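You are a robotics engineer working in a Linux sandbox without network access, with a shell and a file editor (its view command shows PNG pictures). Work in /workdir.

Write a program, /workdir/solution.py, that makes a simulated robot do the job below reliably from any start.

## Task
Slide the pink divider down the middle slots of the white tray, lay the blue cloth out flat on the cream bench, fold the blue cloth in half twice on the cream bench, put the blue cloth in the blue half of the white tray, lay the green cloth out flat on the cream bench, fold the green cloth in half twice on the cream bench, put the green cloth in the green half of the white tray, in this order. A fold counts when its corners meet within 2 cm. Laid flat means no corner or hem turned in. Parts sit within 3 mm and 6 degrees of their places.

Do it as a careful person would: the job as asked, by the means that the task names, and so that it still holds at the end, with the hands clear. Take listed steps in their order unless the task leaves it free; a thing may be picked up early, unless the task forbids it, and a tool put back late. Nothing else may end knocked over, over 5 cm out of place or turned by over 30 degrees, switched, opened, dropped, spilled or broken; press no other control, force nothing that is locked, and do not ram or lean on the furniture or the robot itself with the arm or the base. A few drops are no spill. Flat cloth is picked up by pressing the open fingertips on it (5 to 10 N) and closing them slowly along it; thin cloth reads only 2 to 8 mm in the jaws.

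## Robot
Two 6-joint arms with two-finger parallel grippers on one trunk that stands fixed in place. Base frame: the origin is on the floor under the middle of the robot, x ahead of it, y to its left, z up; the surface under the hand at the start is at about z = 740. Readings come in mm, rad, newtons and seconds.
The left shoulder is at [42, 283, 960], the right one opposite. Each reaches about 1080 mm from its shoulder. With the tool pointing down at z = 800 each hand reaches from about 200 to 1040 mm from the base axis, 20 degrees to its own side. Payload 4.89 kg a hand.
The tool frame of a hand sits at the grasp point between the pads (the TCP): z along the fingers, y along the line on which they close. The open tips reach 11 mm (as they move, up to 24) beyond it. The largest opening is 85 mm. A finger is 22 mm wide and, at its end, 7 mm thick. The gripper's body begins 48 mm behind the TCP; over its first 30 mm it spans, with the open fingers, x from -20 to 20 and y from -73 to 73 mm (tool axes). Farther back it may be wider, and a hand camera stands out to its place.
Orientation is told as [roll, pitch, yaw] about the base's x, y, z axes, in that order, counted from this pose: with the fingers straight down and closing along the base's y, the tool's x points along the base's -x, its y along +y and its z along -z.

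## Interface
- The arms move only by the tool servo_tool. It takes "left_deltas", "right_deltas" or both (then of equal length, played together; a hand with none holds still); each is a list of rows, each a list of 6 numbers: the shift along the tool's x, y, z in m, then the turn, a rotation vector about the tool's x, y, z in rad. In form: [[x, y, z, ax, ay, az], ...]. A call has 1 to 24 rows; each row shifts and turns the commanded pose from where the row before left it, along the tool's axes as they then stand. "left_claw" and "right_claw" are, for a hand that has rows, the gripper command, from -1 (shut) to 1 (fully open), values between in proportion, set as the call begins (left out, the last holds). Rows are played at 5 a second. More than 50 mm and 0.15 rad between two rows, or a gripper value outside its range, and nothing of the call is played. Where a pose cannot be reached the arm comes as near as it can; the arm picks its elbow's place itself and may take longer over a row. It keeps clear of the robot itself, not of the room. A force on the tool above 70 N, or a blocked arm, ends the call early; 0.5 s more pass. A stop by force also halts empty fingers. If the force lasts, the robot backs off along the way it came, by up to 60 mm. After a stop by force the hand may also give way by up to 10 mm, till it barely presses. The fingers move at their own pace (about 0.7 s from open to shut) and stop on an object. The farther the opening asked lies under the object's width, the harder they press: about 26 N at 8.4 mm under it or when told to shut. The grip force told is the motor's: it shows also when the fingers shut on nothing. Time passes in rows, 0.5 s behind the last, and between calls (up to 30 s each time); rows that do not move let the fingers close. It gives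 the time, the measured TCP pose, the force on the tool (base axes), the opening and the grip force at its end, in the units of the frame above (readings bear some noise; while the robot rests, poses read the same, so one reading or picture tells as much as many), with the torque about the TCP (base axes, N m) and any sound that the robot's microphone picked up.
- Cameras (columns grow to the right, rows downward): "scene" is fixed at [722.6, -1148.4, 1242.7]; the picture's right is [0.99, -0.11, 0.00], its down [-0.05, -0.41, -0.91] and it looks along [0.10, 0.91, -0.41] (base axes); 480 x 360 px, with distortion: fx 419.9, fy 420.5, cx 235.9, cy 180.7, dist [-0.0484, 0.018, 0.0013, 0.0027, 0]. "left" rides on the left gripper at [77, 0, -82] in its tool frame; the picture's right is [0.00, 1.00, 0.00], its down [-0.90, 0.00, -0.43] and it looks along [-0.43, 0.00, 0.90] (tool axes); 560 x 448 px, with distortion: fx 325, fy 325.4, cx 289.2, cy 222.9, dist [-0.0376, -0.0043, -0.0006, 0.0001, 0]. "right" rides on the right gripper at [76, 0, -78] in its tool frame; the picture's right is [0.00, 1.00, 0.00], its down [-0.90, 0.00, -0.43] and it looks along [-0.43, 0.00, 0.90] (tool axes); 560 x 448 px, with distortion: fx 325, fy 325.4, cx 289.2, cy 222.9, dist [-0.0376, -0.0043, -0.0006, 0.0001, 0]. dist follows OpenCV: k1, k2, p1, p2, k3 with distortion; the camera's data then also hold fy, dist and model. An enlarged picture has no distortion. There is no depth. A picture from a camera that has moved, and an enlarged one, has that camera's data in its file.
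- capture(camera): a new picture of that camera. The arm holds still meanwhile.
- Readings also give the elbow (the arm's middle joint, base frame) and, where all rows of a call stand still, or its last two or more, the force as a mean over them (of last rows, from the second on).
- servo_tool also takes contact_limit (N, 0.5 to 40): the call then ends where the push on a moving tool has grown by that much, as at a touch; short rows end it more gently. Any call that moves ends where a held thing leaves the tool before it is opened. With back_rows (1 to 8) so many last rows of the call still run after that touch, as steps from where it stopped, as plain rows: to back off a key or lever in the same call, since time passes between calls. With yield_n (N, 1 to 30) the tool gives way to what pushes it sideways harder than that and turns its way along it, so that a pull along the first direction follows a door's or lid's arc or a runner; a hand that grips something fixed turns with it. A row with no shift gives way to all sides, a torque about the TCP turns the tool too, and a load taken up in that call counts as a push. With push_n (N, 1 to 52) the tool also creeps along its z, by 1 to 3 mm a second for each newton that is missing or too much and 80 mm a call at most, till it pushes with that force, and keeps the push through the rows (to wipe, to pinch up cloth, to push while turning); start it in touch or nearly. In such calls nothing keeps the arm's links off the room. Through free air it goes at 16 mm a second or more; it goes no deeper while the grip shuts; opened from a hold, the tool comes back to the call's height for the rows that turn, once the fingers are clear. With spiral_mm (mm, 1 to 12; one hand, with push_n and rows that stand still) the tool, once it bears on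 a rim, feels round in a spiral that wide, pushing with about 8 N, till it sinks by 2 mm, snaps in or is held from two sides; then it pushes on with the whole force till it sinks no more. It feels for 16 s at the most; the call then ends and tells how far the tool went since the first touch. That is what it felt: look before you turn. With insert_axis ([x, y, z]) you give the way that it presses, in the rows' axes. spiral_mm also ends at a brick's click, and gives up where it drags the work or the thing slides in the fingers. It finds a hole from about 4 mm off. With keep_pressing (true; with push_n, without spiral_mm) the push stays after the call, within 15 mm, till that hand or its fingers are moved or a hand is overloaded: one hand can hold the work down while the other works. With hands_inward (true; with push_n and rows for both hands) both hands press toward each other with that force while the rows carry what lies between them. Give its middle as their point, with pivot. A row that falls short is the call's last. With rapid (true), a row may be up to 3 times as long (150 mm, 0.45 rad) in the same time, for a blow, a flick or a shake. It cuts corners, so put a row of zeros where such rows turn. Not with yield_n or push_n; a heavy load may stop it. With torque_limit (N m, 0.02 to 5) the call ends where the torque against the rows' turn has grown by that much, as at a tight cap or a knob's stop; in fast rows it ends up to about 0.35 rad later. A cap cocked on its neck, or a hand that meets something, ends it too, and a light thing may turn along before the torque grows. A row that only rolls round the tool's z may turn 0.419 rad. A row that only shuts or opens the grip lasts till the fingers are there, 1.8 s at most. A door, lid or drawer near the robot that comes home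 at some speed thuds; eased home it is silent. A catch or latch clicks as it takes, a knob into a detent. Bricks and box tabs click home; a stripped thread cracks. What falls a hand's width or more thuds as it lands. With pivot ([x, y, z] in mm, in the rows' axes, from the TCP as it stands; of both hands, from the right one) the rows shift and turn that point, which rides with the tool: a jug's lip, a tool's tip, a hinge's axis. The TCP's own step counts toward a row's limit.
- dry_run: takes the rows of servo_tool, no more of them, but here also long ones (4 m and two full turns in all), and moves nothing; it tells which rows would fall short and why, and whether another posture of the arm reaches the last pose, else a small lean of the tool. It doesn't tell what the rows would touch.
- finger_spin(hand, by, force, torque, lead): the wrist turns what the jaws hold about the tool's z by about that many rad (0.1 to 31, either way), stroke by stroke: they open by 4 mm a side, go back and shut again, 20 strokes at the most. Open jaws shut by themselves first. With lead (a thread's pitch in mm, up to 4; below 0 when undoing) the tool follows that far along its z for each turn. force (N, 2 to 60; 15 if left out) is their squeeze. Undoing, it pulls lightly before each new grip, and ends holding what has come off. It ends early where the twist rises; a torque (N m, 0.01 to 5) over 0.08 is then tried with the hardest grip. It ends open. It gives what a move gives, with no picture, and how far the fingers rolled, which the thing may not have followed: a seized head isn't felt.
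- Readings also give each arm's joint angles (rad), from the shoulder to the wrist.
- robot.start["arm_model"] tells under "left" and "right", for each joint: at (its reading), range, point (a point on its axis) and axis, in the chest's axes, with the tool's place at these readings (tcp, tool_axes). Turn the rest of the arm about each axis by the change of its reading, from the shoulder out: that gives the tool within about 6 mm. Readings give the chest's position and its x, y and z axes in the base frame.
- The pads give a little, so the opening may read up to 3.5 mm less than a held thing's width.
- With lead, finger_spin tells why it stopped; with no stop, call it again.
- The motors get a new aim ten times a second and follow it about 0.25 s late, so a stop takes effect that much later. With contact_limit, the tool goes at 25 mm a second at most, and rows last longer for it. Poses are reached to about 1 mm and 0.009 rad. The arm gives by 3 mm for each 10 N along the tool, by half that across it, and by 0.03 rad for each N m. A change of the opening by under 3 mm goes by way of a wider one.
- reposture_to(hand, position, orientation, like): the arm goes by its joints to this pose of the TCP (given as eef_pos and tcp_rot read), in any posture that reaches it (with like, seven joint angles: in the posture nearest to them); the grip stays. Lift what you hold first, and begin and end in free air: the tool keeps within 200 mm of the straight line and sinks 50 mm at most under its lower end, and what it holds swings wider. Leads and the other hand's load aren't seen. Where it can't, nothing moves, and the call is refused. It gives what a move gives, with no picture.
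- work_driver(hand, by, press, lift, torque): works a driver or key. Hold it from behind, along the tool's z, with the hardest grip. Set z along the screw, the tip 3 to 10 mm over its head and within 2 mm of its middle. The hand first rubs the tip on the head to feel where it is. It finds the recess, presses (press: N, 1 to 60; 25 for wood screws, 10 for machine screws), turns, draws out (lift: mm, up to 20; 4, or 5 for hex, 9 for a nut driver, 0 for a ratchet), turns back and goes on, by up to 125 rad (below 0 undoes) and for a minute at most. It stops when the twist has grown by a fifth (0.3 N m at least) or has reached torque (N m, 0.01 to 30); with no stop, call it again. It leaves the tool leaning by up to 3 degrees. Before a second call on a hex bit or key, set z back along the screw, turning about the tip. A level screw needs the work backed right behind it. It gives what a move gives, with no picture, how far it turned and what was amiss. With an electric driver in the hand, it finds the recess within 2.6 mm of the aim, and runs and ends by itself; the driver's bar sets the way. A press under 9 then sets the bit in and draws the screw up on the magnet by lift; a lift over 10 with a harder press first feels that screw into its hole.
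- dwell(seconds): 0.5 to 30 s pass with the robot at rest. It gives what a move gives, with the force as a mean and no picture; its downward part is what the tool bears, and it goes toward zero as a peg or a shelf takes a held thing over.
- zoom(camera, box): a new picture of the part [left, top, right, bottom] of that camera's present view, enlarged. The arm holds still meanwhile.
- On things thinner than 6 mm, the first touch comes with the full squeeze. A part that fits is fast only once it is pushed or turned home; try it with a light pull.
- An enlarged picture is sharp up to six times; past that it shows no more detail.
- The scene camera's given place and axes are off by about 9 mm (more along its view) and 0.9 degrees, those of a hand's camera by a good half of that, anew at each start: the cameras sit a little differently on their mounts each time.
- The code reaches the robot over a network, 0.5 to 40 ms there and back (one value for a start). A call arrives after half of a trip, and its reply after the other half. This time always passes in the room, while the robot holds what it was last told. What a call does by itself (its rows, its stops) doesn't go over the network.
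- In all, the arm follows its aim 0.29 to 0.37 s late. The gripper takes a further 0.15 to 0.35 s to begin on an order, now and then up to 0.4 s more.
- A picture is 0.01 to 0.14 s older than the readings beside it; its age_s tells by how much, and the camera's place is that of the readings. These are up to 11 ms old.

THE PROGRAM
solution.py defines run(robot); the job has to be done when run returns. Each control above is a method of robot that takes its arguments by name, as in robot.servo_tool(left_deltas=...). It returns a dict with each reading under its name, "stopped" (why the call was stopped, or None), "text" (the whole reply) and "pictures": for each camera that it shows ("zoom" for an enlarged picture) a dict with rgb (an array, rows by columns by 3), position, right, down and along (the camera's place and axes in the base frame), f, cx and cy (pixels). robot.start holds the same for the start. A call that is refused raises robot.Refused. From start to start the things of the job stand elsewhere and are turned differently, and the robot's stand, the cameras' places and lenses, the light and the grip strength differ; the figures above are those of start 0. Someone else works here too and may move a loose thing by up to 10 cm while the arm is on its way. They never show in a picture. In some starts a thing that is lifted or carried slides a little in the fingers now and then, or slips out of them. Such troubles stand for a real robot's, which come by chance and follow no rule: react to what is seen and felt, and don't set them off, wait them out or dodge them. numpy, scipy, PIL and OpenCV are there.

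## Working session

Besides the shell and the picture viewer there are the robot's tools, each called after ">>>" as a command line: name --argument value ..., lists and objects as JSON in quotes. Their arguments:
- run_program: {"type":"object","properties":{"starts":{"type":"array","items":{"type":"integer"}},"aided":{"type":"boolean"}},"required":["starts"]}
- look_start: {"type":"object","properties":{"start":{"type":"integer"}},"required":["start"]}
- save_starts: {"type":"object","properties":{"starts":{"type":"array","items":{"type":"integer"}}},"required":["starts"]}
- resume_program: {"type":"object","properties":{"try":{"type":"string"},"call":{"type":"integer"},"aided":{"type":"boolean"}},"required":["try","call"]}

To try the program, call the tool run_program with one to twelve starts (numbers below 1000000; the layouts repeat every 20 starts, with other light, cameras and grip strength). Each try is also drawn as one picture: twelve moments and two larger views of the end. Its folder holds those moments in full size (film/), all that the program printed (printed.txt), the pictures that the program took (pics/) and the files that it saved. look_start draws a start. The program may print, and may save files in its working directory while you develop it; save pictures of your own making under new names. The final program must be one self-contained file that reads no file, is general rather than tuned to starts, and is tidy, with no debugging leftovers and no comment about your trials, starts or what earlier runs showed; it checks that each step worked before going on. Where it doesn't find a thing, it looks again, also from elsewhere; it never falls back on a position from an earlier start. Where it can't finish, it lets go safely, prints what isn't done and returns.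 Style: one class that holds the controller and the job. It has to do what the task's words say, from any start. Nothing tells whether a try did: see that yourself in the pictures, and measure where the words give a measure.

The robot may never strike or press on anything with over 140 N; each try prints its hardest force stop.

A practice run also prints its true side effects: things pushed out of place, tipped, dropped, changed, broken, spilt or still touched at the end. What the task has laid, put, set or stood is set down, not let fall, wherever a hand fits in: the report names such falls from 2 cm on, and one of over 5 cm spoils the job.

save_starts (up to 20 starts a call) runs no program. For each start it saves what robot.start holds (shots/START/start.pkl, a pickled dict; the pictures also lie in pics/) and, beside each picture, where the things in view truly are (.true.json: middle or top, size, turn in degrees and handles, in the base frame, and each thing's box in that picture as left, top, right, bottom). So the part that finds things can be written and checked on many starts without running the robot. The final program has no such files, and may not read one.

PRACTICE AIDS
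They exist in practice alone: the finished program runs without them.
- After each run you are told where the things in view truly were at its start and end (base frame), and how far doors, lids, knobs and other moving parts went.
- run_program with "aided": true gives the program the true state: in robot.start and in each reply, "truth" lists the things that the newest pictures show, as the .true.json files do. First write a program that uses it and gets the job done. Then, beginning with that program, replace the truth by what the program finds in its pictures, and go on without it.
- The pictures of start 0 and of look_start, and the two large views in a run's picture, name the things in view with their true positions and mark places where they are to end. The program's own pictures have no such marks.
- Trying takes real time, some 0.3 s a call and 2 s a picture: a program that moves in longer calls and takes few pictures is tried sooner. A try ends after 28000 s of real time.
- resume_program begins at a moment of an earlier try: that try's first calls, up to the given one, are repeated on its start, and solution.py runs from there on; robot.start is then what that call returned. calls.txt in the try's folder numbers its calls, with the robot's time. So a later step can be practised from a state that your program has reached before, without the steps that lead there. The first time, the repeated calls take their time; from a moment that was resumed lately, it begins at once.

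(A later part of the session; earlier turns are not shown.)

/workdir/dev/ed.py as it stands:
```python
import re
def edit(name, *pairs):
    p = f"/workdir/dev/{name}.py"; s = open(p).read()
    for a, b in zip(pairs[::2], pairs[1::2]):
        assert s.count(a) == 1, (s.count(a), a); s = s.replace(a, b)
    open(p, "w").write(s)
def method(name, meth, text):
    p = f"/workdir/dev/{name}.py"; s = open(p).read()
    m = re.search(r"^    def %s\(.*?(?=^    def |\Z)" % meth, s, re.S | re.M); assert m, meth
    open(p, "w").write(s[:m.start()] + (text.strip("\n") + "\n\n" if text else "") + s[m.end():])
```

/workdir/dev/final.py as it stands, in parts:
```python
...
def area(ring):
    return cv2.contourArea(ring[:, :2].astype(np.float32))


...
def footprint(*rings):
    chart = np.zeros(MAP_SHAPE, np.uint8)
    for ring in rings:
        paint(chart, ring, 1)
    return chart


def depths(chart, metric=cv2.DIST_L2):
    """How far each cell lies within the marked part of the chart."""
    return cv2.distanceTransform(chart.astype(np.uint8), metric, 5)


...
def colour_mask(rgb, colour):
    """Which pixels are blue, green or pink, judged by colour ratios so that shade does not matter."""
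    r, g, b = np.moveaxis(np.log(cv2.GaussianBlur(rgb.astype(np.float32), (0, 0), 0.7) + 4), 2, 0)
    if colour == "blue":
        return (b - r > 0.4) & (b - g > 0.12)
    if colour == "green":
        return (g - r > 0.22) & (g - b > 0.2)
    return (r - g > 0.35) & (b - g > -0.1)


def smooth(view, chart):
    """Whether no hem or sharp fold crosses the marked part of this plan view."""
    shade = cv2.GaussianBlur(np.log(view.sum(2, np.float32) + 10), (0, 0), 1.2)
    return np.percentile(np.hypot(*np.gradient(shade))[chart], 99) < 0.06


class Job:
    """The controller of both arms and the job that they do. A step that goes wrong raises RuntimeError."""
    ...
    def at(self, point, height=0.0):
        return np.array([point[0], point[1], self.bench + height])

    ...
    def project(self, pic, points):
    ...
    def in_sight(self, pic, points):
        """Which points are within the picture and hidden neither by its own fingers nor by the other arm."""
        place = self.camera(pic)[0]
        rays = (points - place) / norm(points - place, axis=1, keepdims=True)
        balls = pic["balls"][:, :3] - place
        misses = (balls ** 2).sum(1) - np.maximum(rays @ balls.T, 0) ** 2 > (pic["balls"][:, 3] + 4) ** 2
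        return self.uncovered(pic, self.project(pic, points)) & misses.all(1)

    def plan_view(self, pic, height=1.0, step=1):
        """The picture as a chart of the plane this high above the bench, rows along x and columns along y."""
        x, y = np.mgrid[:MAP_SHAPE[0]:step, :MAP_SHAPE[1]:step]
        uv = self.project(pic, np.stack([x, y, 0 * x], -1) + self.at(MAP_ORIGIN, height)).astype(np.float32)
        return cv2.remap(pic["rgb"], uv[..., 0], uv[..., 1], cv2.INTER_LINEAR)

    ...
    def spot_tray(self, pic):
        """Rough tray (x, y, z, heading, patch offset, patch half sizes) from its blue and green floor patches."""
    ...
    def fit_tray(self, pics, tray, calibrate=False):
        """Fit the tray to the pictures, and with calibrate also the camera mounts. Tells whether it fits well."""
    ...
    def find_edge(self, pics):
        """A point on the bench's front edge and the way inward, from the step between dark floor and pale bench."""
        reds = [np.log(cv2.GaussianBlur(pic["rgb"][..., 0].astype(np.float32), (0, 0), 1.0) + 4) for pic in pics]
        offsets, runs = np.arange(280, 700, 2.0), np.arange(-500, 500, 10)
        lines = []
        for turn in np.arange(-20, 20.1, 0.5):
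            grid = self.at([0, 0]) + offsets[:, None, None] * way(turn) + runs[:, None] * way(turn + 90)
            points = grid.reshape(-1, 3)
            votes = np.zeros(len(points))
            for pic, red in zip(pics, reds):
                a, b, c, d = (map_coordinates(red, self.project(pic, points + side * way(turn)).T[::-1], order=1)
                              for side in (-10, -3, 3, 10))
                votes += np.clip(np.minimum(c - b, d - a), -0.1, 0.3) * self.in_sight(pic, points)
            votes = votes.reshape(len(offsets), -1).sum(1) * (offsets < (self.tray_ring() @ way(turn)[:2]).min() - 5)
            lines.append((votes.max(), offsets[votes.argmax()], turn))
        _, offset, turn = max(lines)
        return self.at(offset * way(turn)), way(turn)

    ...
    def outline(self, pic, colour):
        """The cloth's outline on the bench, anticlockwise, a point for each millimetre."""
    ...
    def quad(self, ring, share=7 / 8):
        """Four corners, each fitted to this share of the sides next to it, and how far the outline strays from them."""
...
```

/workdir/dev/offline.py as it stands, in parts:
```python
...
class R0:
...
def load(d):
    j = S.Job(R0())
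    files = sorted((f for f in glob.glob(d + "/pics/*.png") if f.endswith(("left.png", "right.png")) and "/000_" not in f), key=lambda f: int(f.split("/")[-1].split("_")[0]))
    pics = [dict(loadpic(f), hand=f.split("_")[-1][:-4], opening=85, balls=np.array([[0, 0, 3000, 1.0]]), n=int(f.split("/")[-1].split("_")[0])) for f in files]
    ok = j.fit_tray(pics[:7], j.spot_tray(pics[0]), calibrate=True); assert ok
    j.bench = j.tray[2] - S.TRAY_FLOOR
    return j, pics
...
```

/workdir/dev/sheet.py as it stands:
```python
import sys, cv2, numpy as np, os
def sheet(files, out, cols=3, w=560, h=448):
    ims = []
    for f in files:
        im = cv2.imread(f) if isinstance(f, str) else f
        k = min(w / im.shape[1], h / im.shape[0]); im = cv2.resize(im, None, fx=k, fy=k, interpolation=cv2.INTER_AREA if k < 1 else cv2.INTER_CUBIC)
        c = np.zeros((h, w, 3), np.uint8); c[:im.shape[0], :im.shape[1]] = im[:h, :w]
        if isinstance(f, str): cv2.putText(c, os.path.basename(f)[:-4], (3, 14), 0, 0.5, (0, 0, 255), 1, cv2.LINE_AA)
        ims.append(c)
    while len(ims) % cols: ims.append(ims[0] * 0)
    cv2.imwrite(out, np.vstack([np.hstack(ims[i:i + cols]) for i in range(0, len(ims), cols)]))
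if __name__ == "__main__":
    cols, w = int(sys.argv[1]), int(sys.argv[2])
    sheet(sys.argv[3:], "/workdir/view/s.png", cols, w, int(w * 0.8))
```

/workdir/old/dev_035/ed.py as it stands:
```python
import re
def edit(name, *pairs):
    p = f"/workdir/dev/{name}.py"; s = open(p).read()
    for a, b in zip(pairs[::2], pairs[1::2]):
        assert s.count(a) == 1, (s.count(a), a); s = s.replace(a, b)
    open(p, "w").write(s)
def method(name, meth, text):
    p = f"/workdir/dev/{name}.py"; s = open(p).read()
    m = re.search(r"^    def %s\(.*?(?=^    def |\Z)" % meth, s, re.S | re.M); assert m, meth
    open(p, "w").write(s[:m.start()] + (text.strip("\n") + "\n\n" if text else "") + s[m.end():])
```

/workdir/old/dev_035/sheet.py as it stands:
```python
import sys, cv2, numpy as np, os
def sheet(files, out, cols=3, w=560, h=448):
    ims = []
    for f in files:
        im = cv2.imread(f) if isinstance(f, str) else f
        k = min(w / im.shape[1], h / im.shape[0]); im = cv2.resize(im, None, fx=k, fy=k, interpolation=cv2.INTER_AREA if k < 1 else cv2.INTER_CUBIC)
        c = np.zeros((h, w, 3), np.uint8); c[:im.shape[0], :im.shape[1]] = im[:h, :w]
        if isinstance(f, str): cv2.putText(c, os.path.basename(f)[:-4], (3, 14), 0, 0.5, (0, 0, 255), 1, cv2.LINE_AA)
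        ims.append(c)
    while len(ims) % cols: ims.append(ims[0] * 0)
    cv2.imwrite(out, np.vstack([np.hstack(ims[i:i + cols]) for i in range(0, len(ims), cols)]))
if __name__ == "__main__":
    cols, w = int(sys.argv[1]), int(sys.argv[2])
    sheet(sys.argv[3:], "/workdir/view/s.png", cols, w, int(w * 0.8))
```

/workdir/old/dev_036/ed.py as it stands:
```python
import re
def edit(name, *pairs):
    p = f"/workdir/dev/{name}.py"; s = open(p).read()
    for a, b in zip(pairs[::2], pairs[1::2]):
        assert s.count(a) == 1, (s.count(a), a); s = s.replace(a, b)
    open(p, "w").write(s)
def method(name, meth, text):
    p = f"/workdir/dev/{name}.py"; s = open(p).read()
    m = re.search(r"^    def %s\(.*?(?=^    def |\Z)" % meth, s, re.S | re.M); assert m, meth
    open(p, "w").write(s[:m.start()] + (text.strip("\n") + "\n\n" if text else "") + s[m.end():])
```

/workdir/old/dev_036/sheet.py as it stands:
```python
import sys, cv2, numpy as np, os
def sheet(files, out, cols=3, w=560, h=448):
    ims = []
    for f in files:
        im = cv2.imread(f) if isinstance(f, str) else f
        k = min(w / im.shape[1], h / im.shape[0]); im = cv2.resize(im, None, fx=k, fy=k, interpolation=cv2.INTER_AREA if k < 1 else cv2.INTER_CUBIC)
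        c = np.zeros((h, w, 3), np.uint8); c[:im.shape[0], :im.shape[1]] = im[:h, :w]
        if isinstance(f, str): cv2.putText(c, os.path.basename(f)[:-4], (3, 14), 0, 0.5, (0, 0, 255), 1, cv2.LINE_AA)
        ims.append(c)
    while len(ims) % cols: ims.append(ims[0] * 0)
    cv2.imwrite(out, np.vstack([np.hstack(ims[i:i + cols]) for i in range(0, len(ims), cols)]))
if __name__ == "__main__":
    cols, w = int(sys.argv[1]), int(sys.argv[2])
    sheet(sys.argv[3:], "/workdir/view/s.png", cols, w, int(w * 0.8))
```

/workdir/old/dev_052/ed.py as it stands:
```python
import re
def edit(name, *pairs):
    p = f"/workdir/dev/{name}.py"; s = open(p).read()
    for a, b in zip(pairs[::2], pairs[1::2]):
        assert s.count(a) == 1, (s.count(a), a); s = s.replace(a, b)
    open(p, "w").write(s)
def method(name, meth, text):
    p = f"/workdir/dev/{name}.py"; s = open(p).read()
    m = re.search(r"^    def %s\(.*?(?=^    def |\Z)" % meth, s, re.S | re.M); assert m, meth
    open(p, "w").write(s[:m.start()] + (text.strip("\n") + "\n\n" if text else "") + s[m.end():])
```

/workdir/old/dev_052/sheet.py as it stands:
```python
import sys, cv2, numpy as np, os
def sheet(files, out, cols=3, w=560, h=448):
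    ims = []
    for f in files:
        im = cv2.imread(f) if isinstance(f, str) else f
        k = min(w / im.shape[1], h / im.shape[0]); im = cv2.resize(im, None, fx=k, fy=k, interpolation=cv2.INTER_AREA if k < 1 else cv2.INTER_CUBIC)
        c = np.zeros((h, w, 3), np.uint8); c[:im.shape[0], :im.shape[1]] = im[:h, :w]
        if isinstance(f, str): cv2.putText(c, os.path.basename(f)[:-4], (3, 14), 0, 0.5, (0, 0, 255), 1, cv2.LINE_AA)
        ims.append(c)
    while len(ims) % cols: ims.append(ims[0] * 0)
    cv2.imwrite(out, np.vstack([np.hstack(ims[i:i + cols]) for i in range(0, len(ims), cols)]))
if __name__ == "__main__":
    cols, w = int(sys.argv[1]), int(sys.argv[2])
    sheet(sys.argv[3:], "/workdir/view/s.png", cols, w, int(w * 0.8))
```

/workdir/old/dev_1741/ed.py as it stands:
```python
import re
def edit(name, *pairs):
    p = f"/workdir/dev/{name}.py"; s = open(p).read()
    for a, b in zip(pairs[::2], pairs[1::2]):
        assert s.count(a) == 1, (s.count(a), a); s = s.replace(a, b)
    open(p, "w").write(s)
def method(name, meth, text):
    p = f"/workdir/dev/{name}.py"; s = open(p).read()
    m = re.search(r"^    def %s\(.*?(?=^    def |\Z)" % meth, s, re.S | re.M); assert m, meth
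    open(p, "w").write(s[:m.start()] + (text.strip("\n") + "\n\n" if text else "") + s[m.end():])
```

View /workdir/view/s.png

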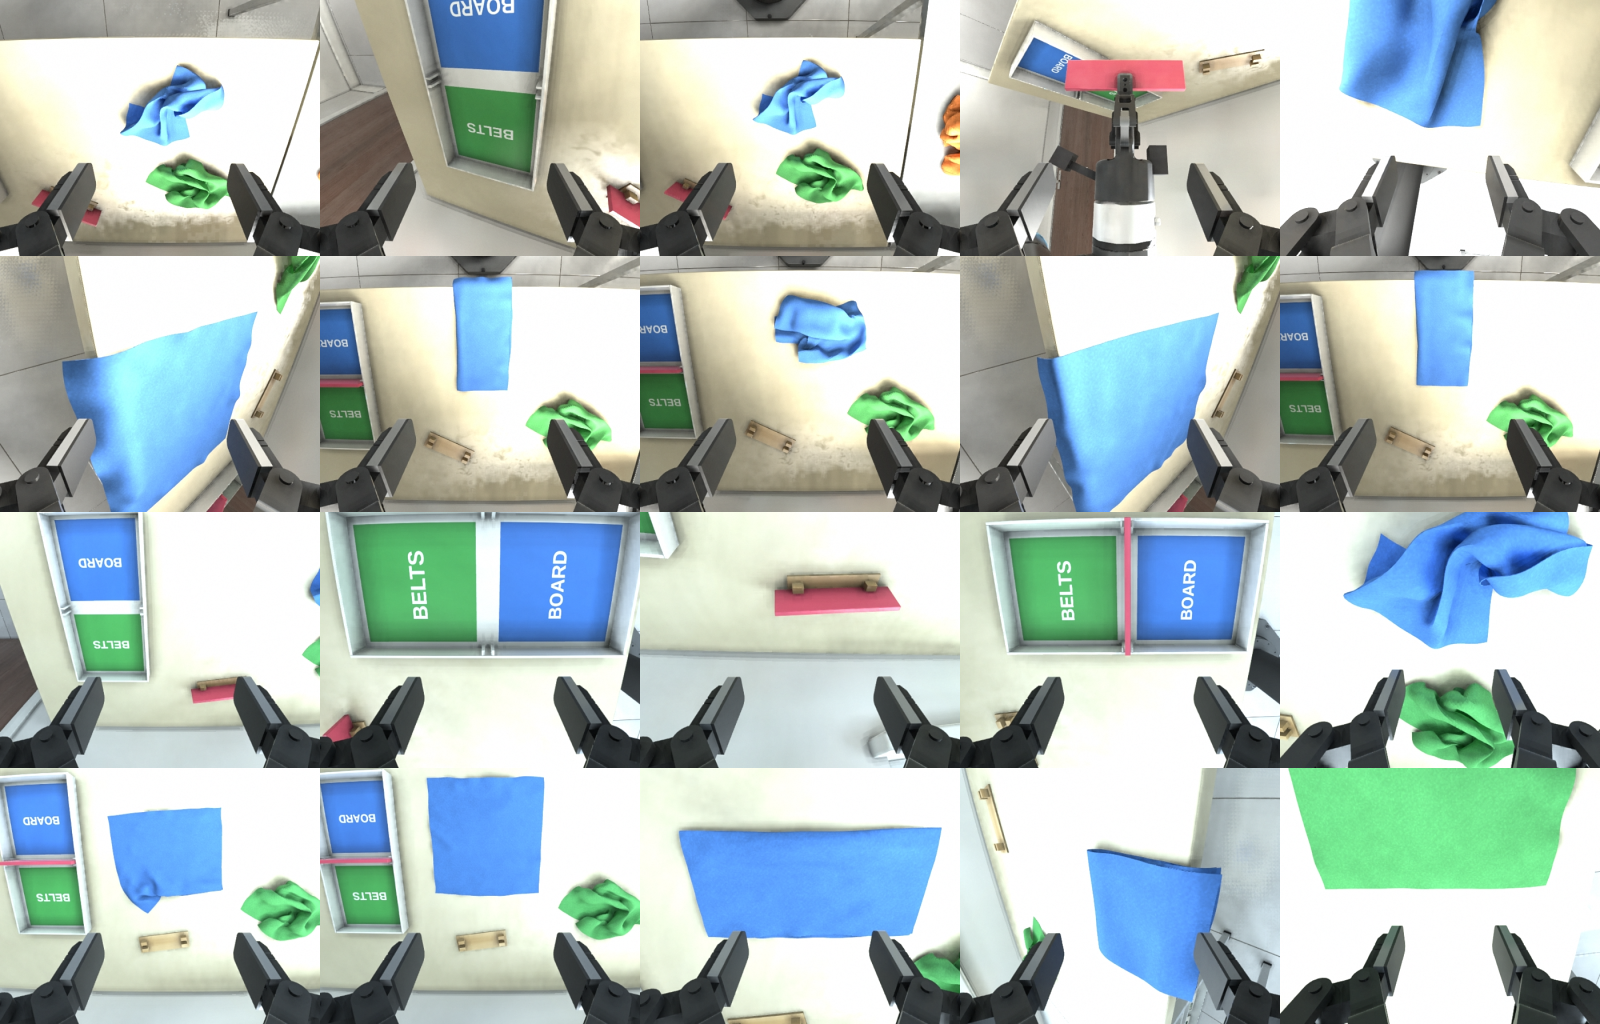

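```bash
cd /workdir && cp dev/final.py old/final_069.py && cd dev && python3 - <<'E'
from ed import *
edit("final", '''    """Which pixels are blue, green or pink, judged by colour ratios so that shade does not matter."""
    r, g, b = np.moveaxis(np.log(cv2.GaussianBlur(rgb.astype(np.float32), (0, 0), 0.7) + 4), 2, 0)
    if colour == "blue":
        return (b - r > 0.4) & (b - g > 0.12)
''', '''    """Which pixels are blue, green or pink, judged by colour ratios so that shade does not matter."""
    r, g, b = np.moveaxis(np.log(cv2.GaussianBlur(rgb.astype(np.float32), (0, 0), 0.7) + 4), 2, 0)
    if colour == "blue":
        overexposed = b > np.log(246)
        return np.where(overexposed, b - r > 0.23, (b - r > 0.4) & (b - g > 0.12))
''')
E
cd .. && python3 dev/offline.py 069_start320 blue 70 9999 | grep left
cat > dev/stress.py <<'E'
from offline import *
from multiprocessing import Pool
cv2.setNumThreads(1)
def gain(p, g):
    rgb = p["rgb"] * np.array(g, np.float32)
    if np.mean(g) < 0.9: rgb = rgb + np.random.default_rng(0).normal(0, 1.5, rgb.shape)
    return dict(p, rgb=np.clip(rgb, 0, 255).round().astype(np.uint8))
def one(d):
    j0, pics = load(d); out = []
    e0 = j0.find_edge(pics[7:11])
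    tops = [p for p in pics[20:] if p["position"][2] > 1190]
    base = []
    for p in tops:
        for col in S.COLOURS:
            try: ring = j0.outline(p, col)
            except RuntimeError: continue
            c, m = j0.quad(ring, 0.42)
            if m < 10 and j0.in_sight(p, ring).all() and S.smooth(j0.plan_view(p), S.depths(S.footprint(ring)) > 23): base.append((p, col, c, m, S.area(ring)))
    base = base[::2]
    for g in eval(sys.argv[2]):
        j = S.Job(R0()); P = [gain(p, g) for p in pics[:11]]
        t = j.spot_tray(P[0])
        ok = t is not None and j.fit_tray(P[:7], t, calibrate=True)
        s = f"{d[-3:]} g{g}: "
        if not ok: out.append(s + f"CAL FAIL spot={t is not None}"); j = j0
        else: j.bench = j.tray[2] - 3.5
        e = j.find_edge(P[7:11])
        s += f"tray {(j.tray - j0.tray)[:4]} edge {(e[0] - e0[0])[:1]} "
        dc, dm, da, sm = [], [], [], 0
        for p, col, c, m, a in base:
            q = gain(p, g)
            try: ring = j.outline(q, col)
            except RuntimeError: dc.append(999); continue
            c2, m2 = j.quad(ring, 0.42)
            dc.append(np.linalg.norm(c[:, None, :2] - c2[:, :2], axis=2).min(1).max()); dm.append(m2 - m); da.append(100 * (S.area(ring) / a - 1))
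            sm += not S.smooth(j.plan_view(q), S.depths(S.footprint(ring)) > 23)
        out.append(s + f"n{len(base)} corner {max(dc):.1f} misfit {max(dm):+.1f} area {min(da):+.1f}..{max(da):+.1f} rough {sm}")
    return out
if __name__ == "__main__":
    with Pool(4) as P:
        for o in P.imap(one, sorted(glob.glob("/workdir/runs/" + sys.argv[1]))): print("\n".join(o))
E
cd dev && nproc && time python3 stress.py '069_*' '(1.7, 0.55)'
```

```text
72 left [201.8 139.2 193.5 143.9] 65.3 0.27
166 left [270.8 259.7 263.  263.3] 7.0 0.96
224 left [133.8 270.3 131.1 270.5] 6.0 0.48
231 left [134.6 269.6 132.2 269.2] 5.6 0.48
345 left [243.4 202.8 269.1 158.3] 32.9 0.65
359 left [164.3  60.1 237.1 119.2] 77.5 0.36
443 left [270.  263.2 262.6 260.7] 7.7 0.95
516 left [134.4 270.  132.5 270.3] 6.5 0.49
532 left [142.3 135.4 136.4 138.6] 5.3 0.25
563 left [140.  136.6 136.4 140.9] 3.5 0.26
570 left [139.5 135.7 135.4 141.5] 4.3 0.26
659 left [ 93.4 121.8 124.7 137.2] 17.1 0.22
675 left [ 95.4 280.5 253.3 209. ] 19.8 0.55
773 left [273.1 131.3 265.8 133. ] 7.1 0.49
2
312 g1.7: tray [-0. -0. -0. -0.] edge [-34.] n9 corner 12.9 misfit +4.7 area -2.2..+0.9 rough 0
312 g0.55: tray [ 0. -0. -0. -0.] edge [0.] n9 corner 0.5 misfit +0.3 area -0.1..-0.0 rough 0
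313 g1.7: tray [ 0. -0.  0. -0.] edge [0.] n9 corner 1.4 misfit +0.7 area -0.8..+0.9 rough 0
313 g0.55: tray [ 0. -0. -0.  0.] edge [0.] n9 corner 0.3 misfit +0.2 area -0.1..-0.0 rough 0
314 g1.7: tray [-0.  0.  0. -0.] edge [-2.] n9 corner 1.5 misfit +0.6 area -0.4..+0.8 rough 0
314 g0.55: tray [-0.  0. -0.  0.] edge [0.] n9 corner 0.4 misfit +0.3 area -0.1..-0.0 rough 0
315 g1.7: tray [ 0. -0.  0. -0.] edge [-30.] n16 corner 1.8 misfit +0.9 area -2.7..+1.1 rough 0
315 g0.55: tray [ 0. -0. -0. -0.] edge [0.] n16 corner 0.6 misfit +0.3 area -0.1..+0.0 rough 0
316 g1.7: tray [0.  0.  0.1 0. ] edge [0.] n8 corner 47.6 misfit +43.6 area -4.0..+0.8 rough 0
316 g0.55: tray [ 0. -0. -0.  0.] edge [0.] n8 corner 0.9 misfit +0.1 area -0.2..-0.0 rough 0
317 g1.7: tray [ 0.  0.  0. -0.] edge [-2.] n9 corner 1.3 misfit +0.9 area -0.3..+1.0 rough 0
317 g0.55: tray [-0.  0. -0.  0.] edge [0.] n9 corner 0.4 misfit +0.2 area -0.1..-0.0 rough 0
318 g1.7: tray [ 0.   0.1 -0.   0. ] edge [0.] n8 corner 2.8 misfit +1.1 area -1.1..+0.3 rough 0
318 g0.55: tray [-0. -0.  0. -0.] edge [0.] n8 corner 0.6 misfit +0.0 area -0.2..-0.0 rough 0
319 g1.7: tray [-0.   0.   0.1 -0. ] edge [-34.] n9 corner 1.3 misfit +0.5 area -0.5..+1.4 rough 0
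319 g0.55: tray [ 0. -0. -0. -0.] edge [0.] n9 corner 0.8 misfit +0.1 area -0.1..-0.0 rough 0
320 g1.7: tray [ 0. -0.  0.  0.] edge [0.] n18 corner 96.8 misfit +68.6 area -80.1..+0.5 rough 0
320 g0.55: tray [-0. -0. -0. -0.] edge [0.] n18 corner 63.2 misfit +55.5 area -17.5..-0.0 rough 0
321 g1.7: tray [0. 0. 0. 0.] edge [0.] n9 corner 2.0 misfit +0.9 area -0.2..+0.9 rough 0
321 g0.55: tray [-0.  0. -0.  0.] edge [0.] n9 corner 0.5 misfit +0.1 area -0.1..-0.0 rough 0
323 g1.7: tray [-0.   0.1  0.2 -0. ] edge [-32.1] n9 corner 999.0 misfit +0.4 area -2.1..+0.5 rough 0
323 g0.55: tray [ 0. -0. -0.  0.] edge [0.] n9 corner 1.2 misfit +0.4 area -0.5..-0.0 rough 0
324 g1.7: tray [-0.  -0.  -0.1  0. ] edge [-2.] n9 corner 1.4 misfit +0.6 area -0.3..+0.9 rough 0
324 g0.55: tray [ 0.  0. -0. -0.] edge [0.] n9 corner 0.4 misfit +0.4 area -0.2..-0.0 rough 0
real	3m9.932s
user	5m33.374s
sys	0m31.739s
```

```bash
cd /workdir/dev && cat > t20.py <<'E'
from stress import *
ims = []
for d in ("069_start312", "069_start315", "069_start319"):
    j, pics = load("/workdir/runs/" + d)
    for p in pics[7:11]: ims.append(gain(p, 1.7)["rgb"][:, :, ::-1].copy())
    print(d, j.find_edge(pics[7:11]), j.find_edge([gain(p, 1.7) for p in pics[7:11]]))
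j, pics = load("/workdir/runs/069_start316"); k = 0
for p in pics[20:]:
    if p["position"][2] < 1190: continue
    for col in S.COLOURS:
        try: a, b = j.outline(p, col), j.outline(gain(p, 1.7), col)
        except RuntimeError: continue
        if j.quad(a, .42)[1] < 10 < j.quad(b, .42)[1]:
            q = gain(p, 1.7); v = j.plan_view(q); lost = (S.depths(S.footprint(a)) > 5) & ~S.colour_mask(v, col)
            print(p["n"], col, lost.sum(), np.median(v[lost], 0))
            if k < 4: ims.append(q["rgb"][:, :, ::-1].copy()); k += 1
sheet(ims, "/workdir/view/s.png", 4, 360, 288)
E
python3 t20.py
```

```text
069_start312 (array([456. ,   0. , 739.3]), array([1., 0., 0.])) (array([422. ,  -3.7, 739.3]), array([ 1., -0.,  0.]))
069_start315 (array([454. ,   0. , 740.1]), array([1., 0., 0.])) (array([424. ,   0. , 740.1]), array([1., 0., 0.]))
069_start319 (array([454. ,  -4. , 741.1]), array([ 1., -0.,  0.])) (array([420. ,   0. , 741.1]), array([1., 0., 0.]))
387 green 864 [195. 255. 212.]
```

View /workdir/view/s.png

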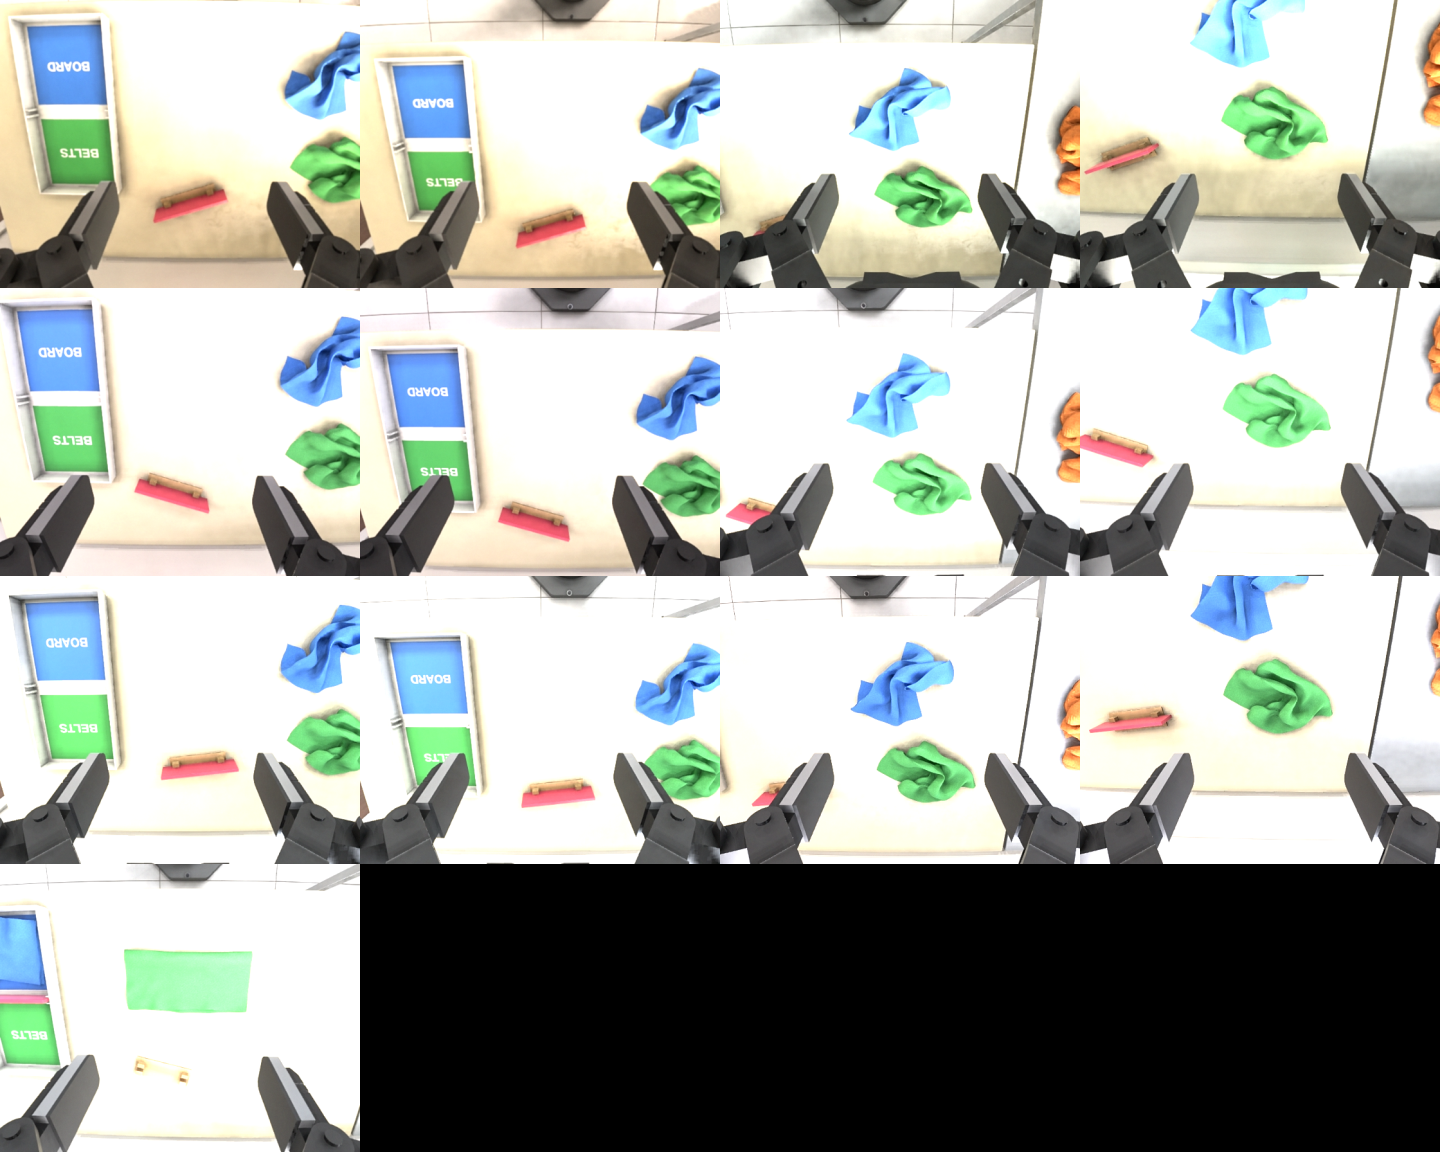

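```bash
cd /workdir/dev && cat > t21.py <<'E'
from stress import *
from scipy.ndimage import map_coordinates
import pickle, os
way = S.way
def steps(j, pics, turn):
    reds = [np.log(cv2.GaussianBlur(pic["rgb"][..., 0].astype(np.float32), (0, 0), 1.0) + 4) for pic in pics]
    offsets, runs = np.arange(280, 484, 2.0), np.arange(-500, 500, 10)
    grid = j.at([0, 0]) + offsets[:, None, None] * way(turn) + runs[:, None] * way(turn + 90); points = grid.reshape(-1, 3); out = []
    for pic, red in zip(pics, reds):
        a, b, c, d = (map_coordinates(red, j.project(pic, points + side * way(turn)).T[::-1], order=1) for side in (-10, -3, 3, 10))
        out.append((np.minimum(c - b, d - a) * j.in_sight(pic, points)).reshape(len(offsets), -1))
    return offsets, np.array(out)
def one(d):
    j = S.Job(R0())
    files = sorted((f for f in glob.glob(d + "/pics/*.png") if f.endswith(("left.png", "right.png")) and "/000_" not in f), key=lambda f: int(f.split("/")[-1].split("_")[0]))[:11]
    pics = [dict(loadpic(f), hand=f.split("_")[-1][:-4], opening=85, balls=np.array([[0, 0, 3000, 1.0]])) for f in files]
    if os.path.exists(d + "/cal.pkl"): j.mount, j.tray, j.bench = pickle.load(open(d + "/cal.pkl", "rb"))
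    else: j.fit_tray(pics[:7], j.spot_tray(pics[0]), calibrate=True); j.bench = j.tray[2] - 3.5
    row = []
    for g in (1, 1.4, 1.7):
        o, s = steps(j, [gain(p, g) for p in pics[7:]], 0)
        for f in (lambda s: np.clip(s, -0.1, 0.3), lambda s: np.tanh(s / 0.1), lambda s: np.tanh(s / 0.05)):
            v = f(s).sum((0, 2)); near = np.abs(o - 455) < 10
            row += [o[near][v[near].argmax()], v[near].max() / v[~near].max()]
    return row
if __name__ == "__main__":
    D = sorted(sum((glob.glob(f"/workdir/runs/{k}_*") for k in ("064", "066", "068", "069")), []))
    with Pool(2) as P: R = np.array(P.map(one, D))
    for q in (0, 10, 50, 100): print(q, np.percentile(R, q, axis=0))
    print((R[:, 1::2] < 1).sum(0), R[:, ::2].mean(0))
E
time python3 t21.py; python3 -c "
import json; print([t for t in json.load(open('/workdir/shots/1000/pics/000_scene.true.json')) if 'bench' in str(t)])"
```

```text
0 [454.    4.3 452.    4.4 450.    4.  452.    0.7 452.    1.5 452.    1.9 452.    0.1 452.    0.2 452.    0.3]
10 [454.    5.3 452.    8.2 452.    7.5 454.    2.9 452.    4.6 452.    4.9 452.    0.6 452.    1.1 452.    1.3]
50 [454.    8.1 454.   23.4 454.   28.1 454.    6.  454.   15.2 454.   15.2 454.    2.2 454.    4.5 454.    4.9]
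100 [456.   20.9 458.    nan 458.    nan 456.   17.6 456.    nan 456.    nan 456.   13.6 456.    nan 456.    nan]
[ 0  0  0  1  0  0 13  5  4] [454.6 454.6 454.5 454.2 454.  454.  453.7 453.5 453.5]
[]/workdir/dev/t21.py:24: RuntimeWarning: divide by zero encountered in scalar divide
  row += [o[near][v[near].argmax()], v[near].max() / v[~near].max()]
/workdir/dev/t21.py:24: RuntimeWarning: divide by zero encountered in scalar divide
  row += [o[near][v[near].argmax()], v[near].max() / v[~near].max()]
numpy/lib/_function_base_impl.py:4671: RuntimeWarning: invalid value encountered in subtract
  diff_b_a = subtract(b, a)

real	0m17.096s
user	0m32.354s
sys	0m0.731s
```

```bash
cd /workdir/dev && sed -i 's|lambda s: np.tanh(s / 0.1), lambda s: np.tanh(s / 0.05)|lambda s: np.arcsinh(s / 0.02), lambda s: np.arctan(s / 0.08)|; s|/ v\[~near\].max()|/ max(v[~near].max(), 0.01)|' t21.py && python3 t21.py; cd .. && python3 dev/offline.py 069_start315 green 300 9999
```

```text
0 [454.    4.3 452.    4.5 452.    4.5 452.    0.7 452.    1.4 452.    1.4 452.    0.1 452.    0.2 452.    0.2]
10 [454.    5.3 454.    8.8 454.    7.8 454.    2.9 452.    4.6 452.    4.5 452.    0.6 452.    1.1 452.    1. ]
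50 [454.    8.1 454.   29.4 454.   23.2 454.    6.  454.   16.2 454.   15.1 454.    2.2 454.    3.9 454.    4.1]
100 [  456.     20.9   456.  67889.    456.  24462.3   456.     17.6   456.  62649.5   456.  23601.3   456.     13.6   456.  38277.3   456.  14785.6]
[ 0  0  0  1  0  0 13  4  5] [454.6 454.6 454.6 454.2 454.  454.  453.7 453.6 453.6]
[ 677.7 -385.3  743.6    0.2   96.8   80.7   79.7] 740.076583358964
320 left [168.6 201.  143.7 273.3] 54.5 0.57
322 left [186.9 224.2 138.5 272.3] 47.8 0.58
346 left [265.4 265.  266.  270. ] 11.7 0.98
355 left [272.1 263.4 260.9 262.7] 7.7 0.97
372 left [279.2 134.  267.1 133.2] 7.1 0.5
374 left [280.2 134.1 267.4 133.4] 7.7 0.5
384 right [134.2 274.5 134.6 264.3] 7.9 0.5
401 left [143.5 127.2 127.6 144.4] 7.9 0.26
403 right [142.2 129.  127.1 146. ] 7.3 0.26
409 right [142.5 129.1 127.6 145.9] 6.8 0.26
433 left [129.9 127.2 148.5 145. ] 6.7 0.26
436 right [131.9 129.  150.2 142. ] 6.7 0.26
459 right [135.  142.4 136.  138.9] 7.8 0.26
462 left [134.4 142.6 137.4 138.9] 7.2 0.26
485 left [145.1 137.1 137.6 138.1] 5.9 0.27
488 left [146.1 136.7 136.9 137.6] 6.0 0.27
490 left [145.6 136.6 137.  137.5] 5.7 0.27
492 left [145.6 136.5 136.6 137.6] 5.8 0.27
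505 left [258.2  74.9 216.3 163.6] 29.8 0.34
519 left [268.7 154.9 270.9  27.3] 19.8 0.37
543 left [124.2 203.8 291.4 255.4] 39.0 0.55
567 right [213.5 266.1  36.9 291.2] inf 0.51
569 right [212.5 271.7  47.5 298.5] 23.0 0.52
592 left [243.  241.9 149.8 262.4] 14.0 0.49
616 left [237.4 156.3 262.9 284.7] 15.2 0.57
618 right [231.  162.1 261.1 284.4] 15.1 0.56
620 left [235.5 156.1 262.  281.5] 17.1 0.56
622 right [239.6 152.3 261.  283.1] 15.7 0.56
636 left [349.2 173.  223.3  50.1] 10.7 0.33
650 left [345.4  63.9 315.3   1.6] inf 0.39
673 right [190.5 356.3  81.4 197.7] 84.4 0.48
675 left [192.8 361.2  82.2 198.4] 86.1 0.49
699 right [272.9 268.1 267.7 178. ] 56.6 0.91
701 right [272.1 267.9 267.6 180.5] 56.4 0.91
725 left [271.3 273.4 250.4 269.1] 5.3 0.97
748 left [264.  263.7 265.4 271.3] 12.1 0.97
758 left [272.  259.7 261.1 262.8] 9.3 0.97
774 right [279.9 131.7 267.2 131.8] 7.2 0.49
776 left [280.7 132.3 267.1 133.4] 6.7 0.5
785 left [135.3 280.7 130.8 265. ] 7.3 0.5
795 left [135.1 280.7 130.8 264.7] 7.3 0.5
811 left [137.1 129.2 140.  137. ] 4.2 0.25
813 left [137.3 129.3 140.  137.7] 3.3 0.25
842 left [135.5 131.  140.3 137.4] 3.5 0.25
852 left [140.5 136.4 136.8 131.9] 4.1 0.25
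```

View /workdir/view/s.png

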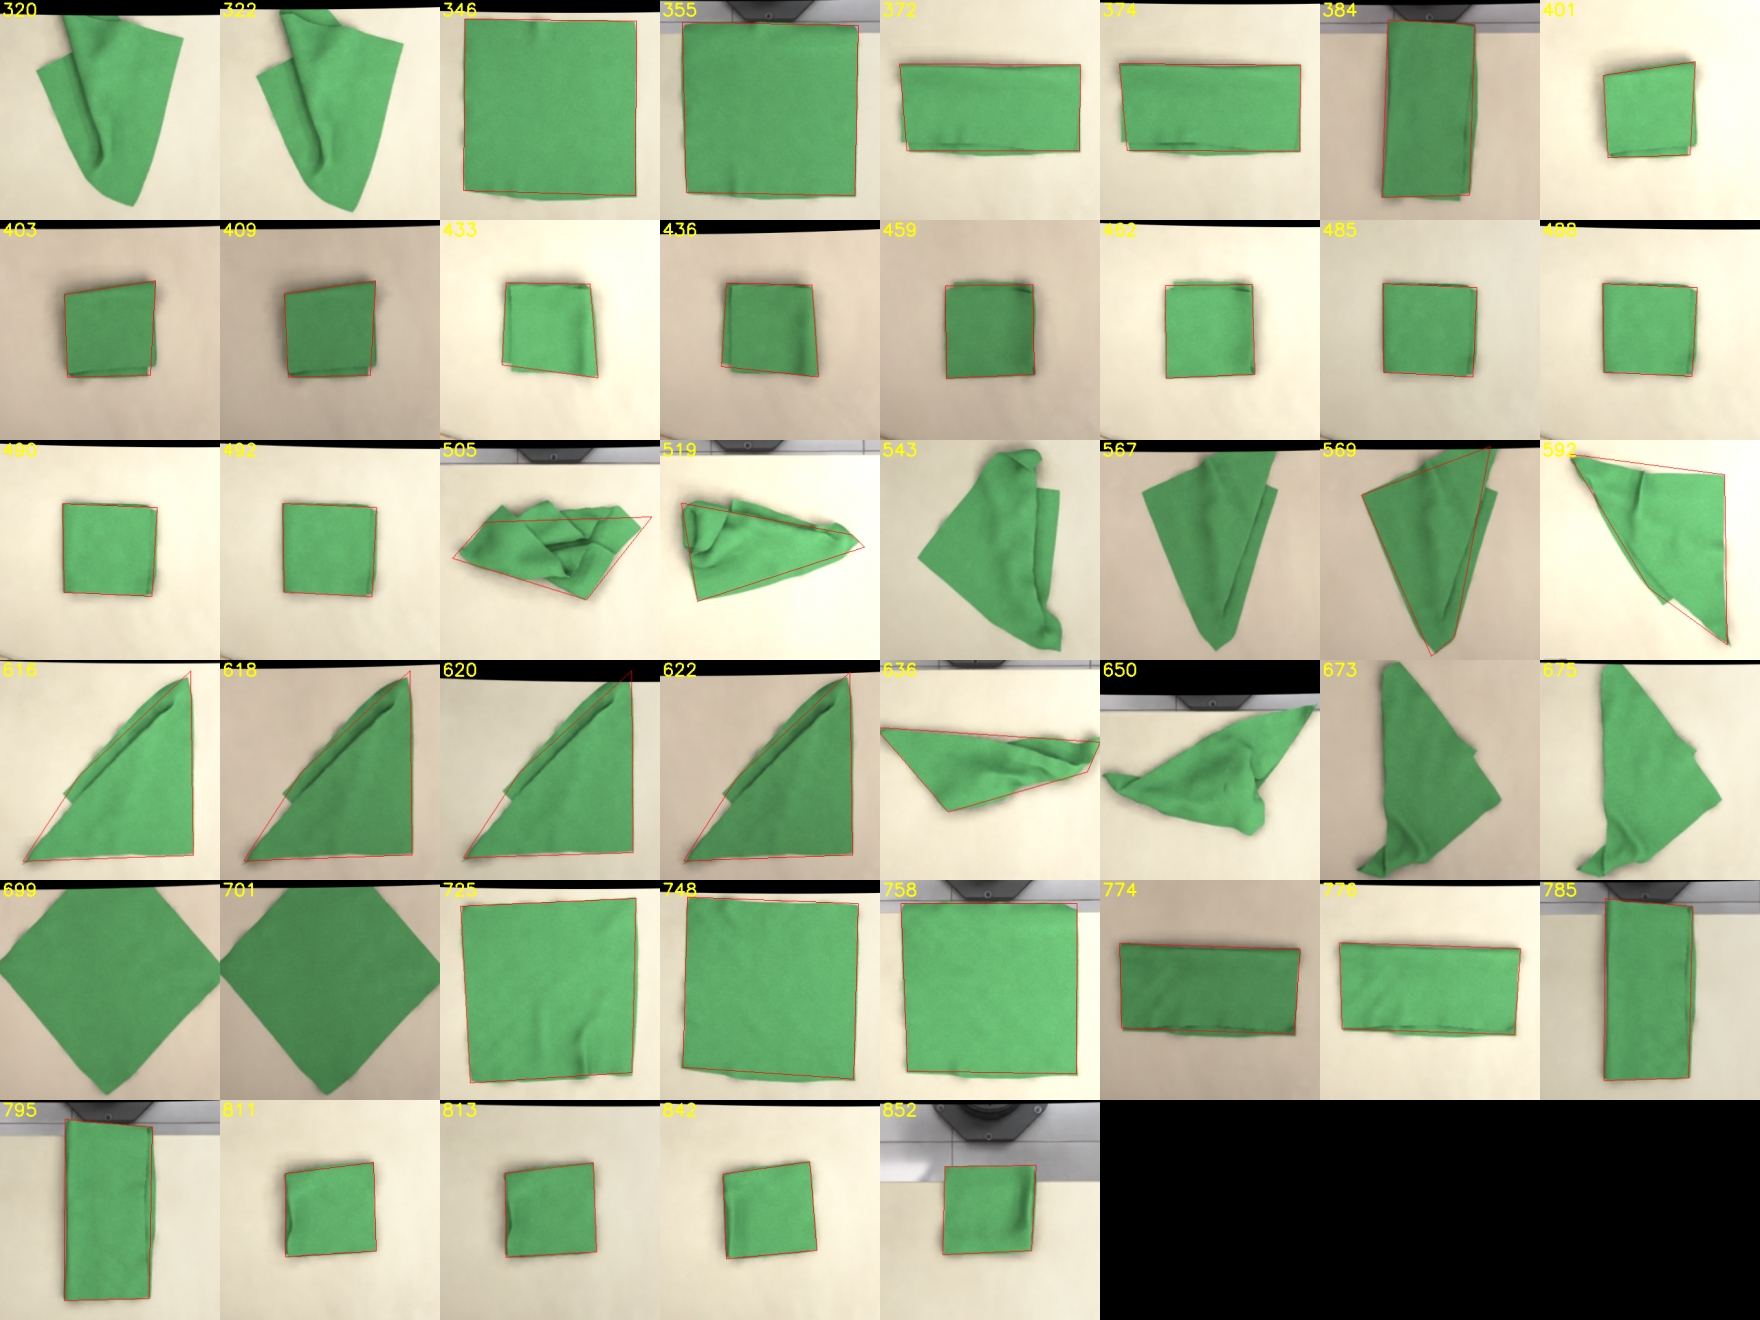

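```bash
cd /workdir/dev && python3 - <<'E'
from ed import *
edit("final", '''    """Which pixels are blue, green or pink, judged by colour ratios so that shade does not matter."""
''', '''    """Which pixels are blue, green or pink, judged by colour ratios: shade keeps them, overexposure lessens them."""
''', '''    if colour == "blue":
        overexposed = b > np.log(246)
        return np.where(overexposed, b - r > 0.23, (b - r > 0.4) & (b - g > 0.12))
    if colour == "green":
        return (g - r > 0.22) & (g - b > 0.2)
''', '''    clipped = np.log(246)
    if colour == "blue":
        return np.where(b > clipped, b - r > 0.23, (b - r > 0.4) & (b - g > 0.12))
    if colour == "green":
        return np.where(g > clipped, g - np.maximum(r, b) > 0.12, (g - r > 0.22) & (g - b > 0.2))
''', "np.clip(np.minimum(c - b, d - a), -0.1, 0.3)", "np.arcsinh(np.minimum(c - b, d - a) / 0.02)")
E
cat > t22.py <<'E'
from offline import *
j, pics = load(glob.glob("/workdir/runs/" + sys.argv[1])[0]); ims = []
for p in pics:
    if int(sys.argv[2]) <= p["n"] <= int(sys.argv[3]):
        im = p["rgb"][:, :, ::-1].copy(); 
        if p["position"][2] > 1190: im = im[20:244, 150:430].copy()
        cv2.putText(im, str(p["n"]), (3, 24), 0, 0.9, (0, 255, 255), 2); ims.append(im)
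sheet(ims, "/workdir/view/s.png", 4, 420, 336)
E
python3 offline.py 069_start318 blue 70 330; ls ../runs/069_start318/pics/*.png | sed 's/.*\///; s/.png//' | tr '\n' ' '
```

```text
[ 677.9 -385.9  743.8   -0.2   96.8   80.6   79.6] 740.2731515248602
72 left [202.8 122.2 200.1 143.8] 50.1 0.29
99 right [266.5 253.4 248.5 208.4] 24.0 0.8
101 right [266.4 253.5 248.5 208.1] 24.0 0.8
128 right [257.  270.7 244.1 271.4] 29.0 0.89
154 right [267.2 269.3 263.5 265.9] 7.6 0.98
164 right [272.1 264.1 260.7 258.7] 7.2 0.95
182 right [275.6 131.4 265.4 131.6] 4.9 0.48
192 left [133.3 271.6 131.9 262.8] 6.1 0.48
210 left [137.2 133.8 136.7 136.7] 2.2 0.25
212 right [137.5 133.1 135.1 137.1] 3.1 0.25
242 right [137.7 132.7 134.7 138.7] 2.7 0.25
255 left [137.3 136.5 136.8 129.4] 2.4 0.25
000_left 000_right 000_scene 002_right 005_left 007_left 010_left 012_right 015_right 017_right 020_right 022_right 024_left 027_left 030_right 032_right 034_right 037_right 045_left 047_right 058_right 061_right 063_right 065_right 072_left 074_right 099_right 101_right 103_right 128_right 130_right 154_right 156_right 164_right 166_left 182_right 184_right 192_left 194_left 210_left 212_right 242_right 245_left 255_left 257_right 259_right 271_right 276_right 279_right 281_left 283_left 285_left 309_right 311_right 313_right 335_right 337_right 359_right 361_right 369_left 371_left 386_right 388_right 395_left 397_left 412_right 414_right 443_right 446_left 455_left 457_right 459_right 471_right 476_right 478_right 
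```

```bash
cd /workdir/dev && python3 t22.py 069_start318 164 279
```

```text
(no output)
```

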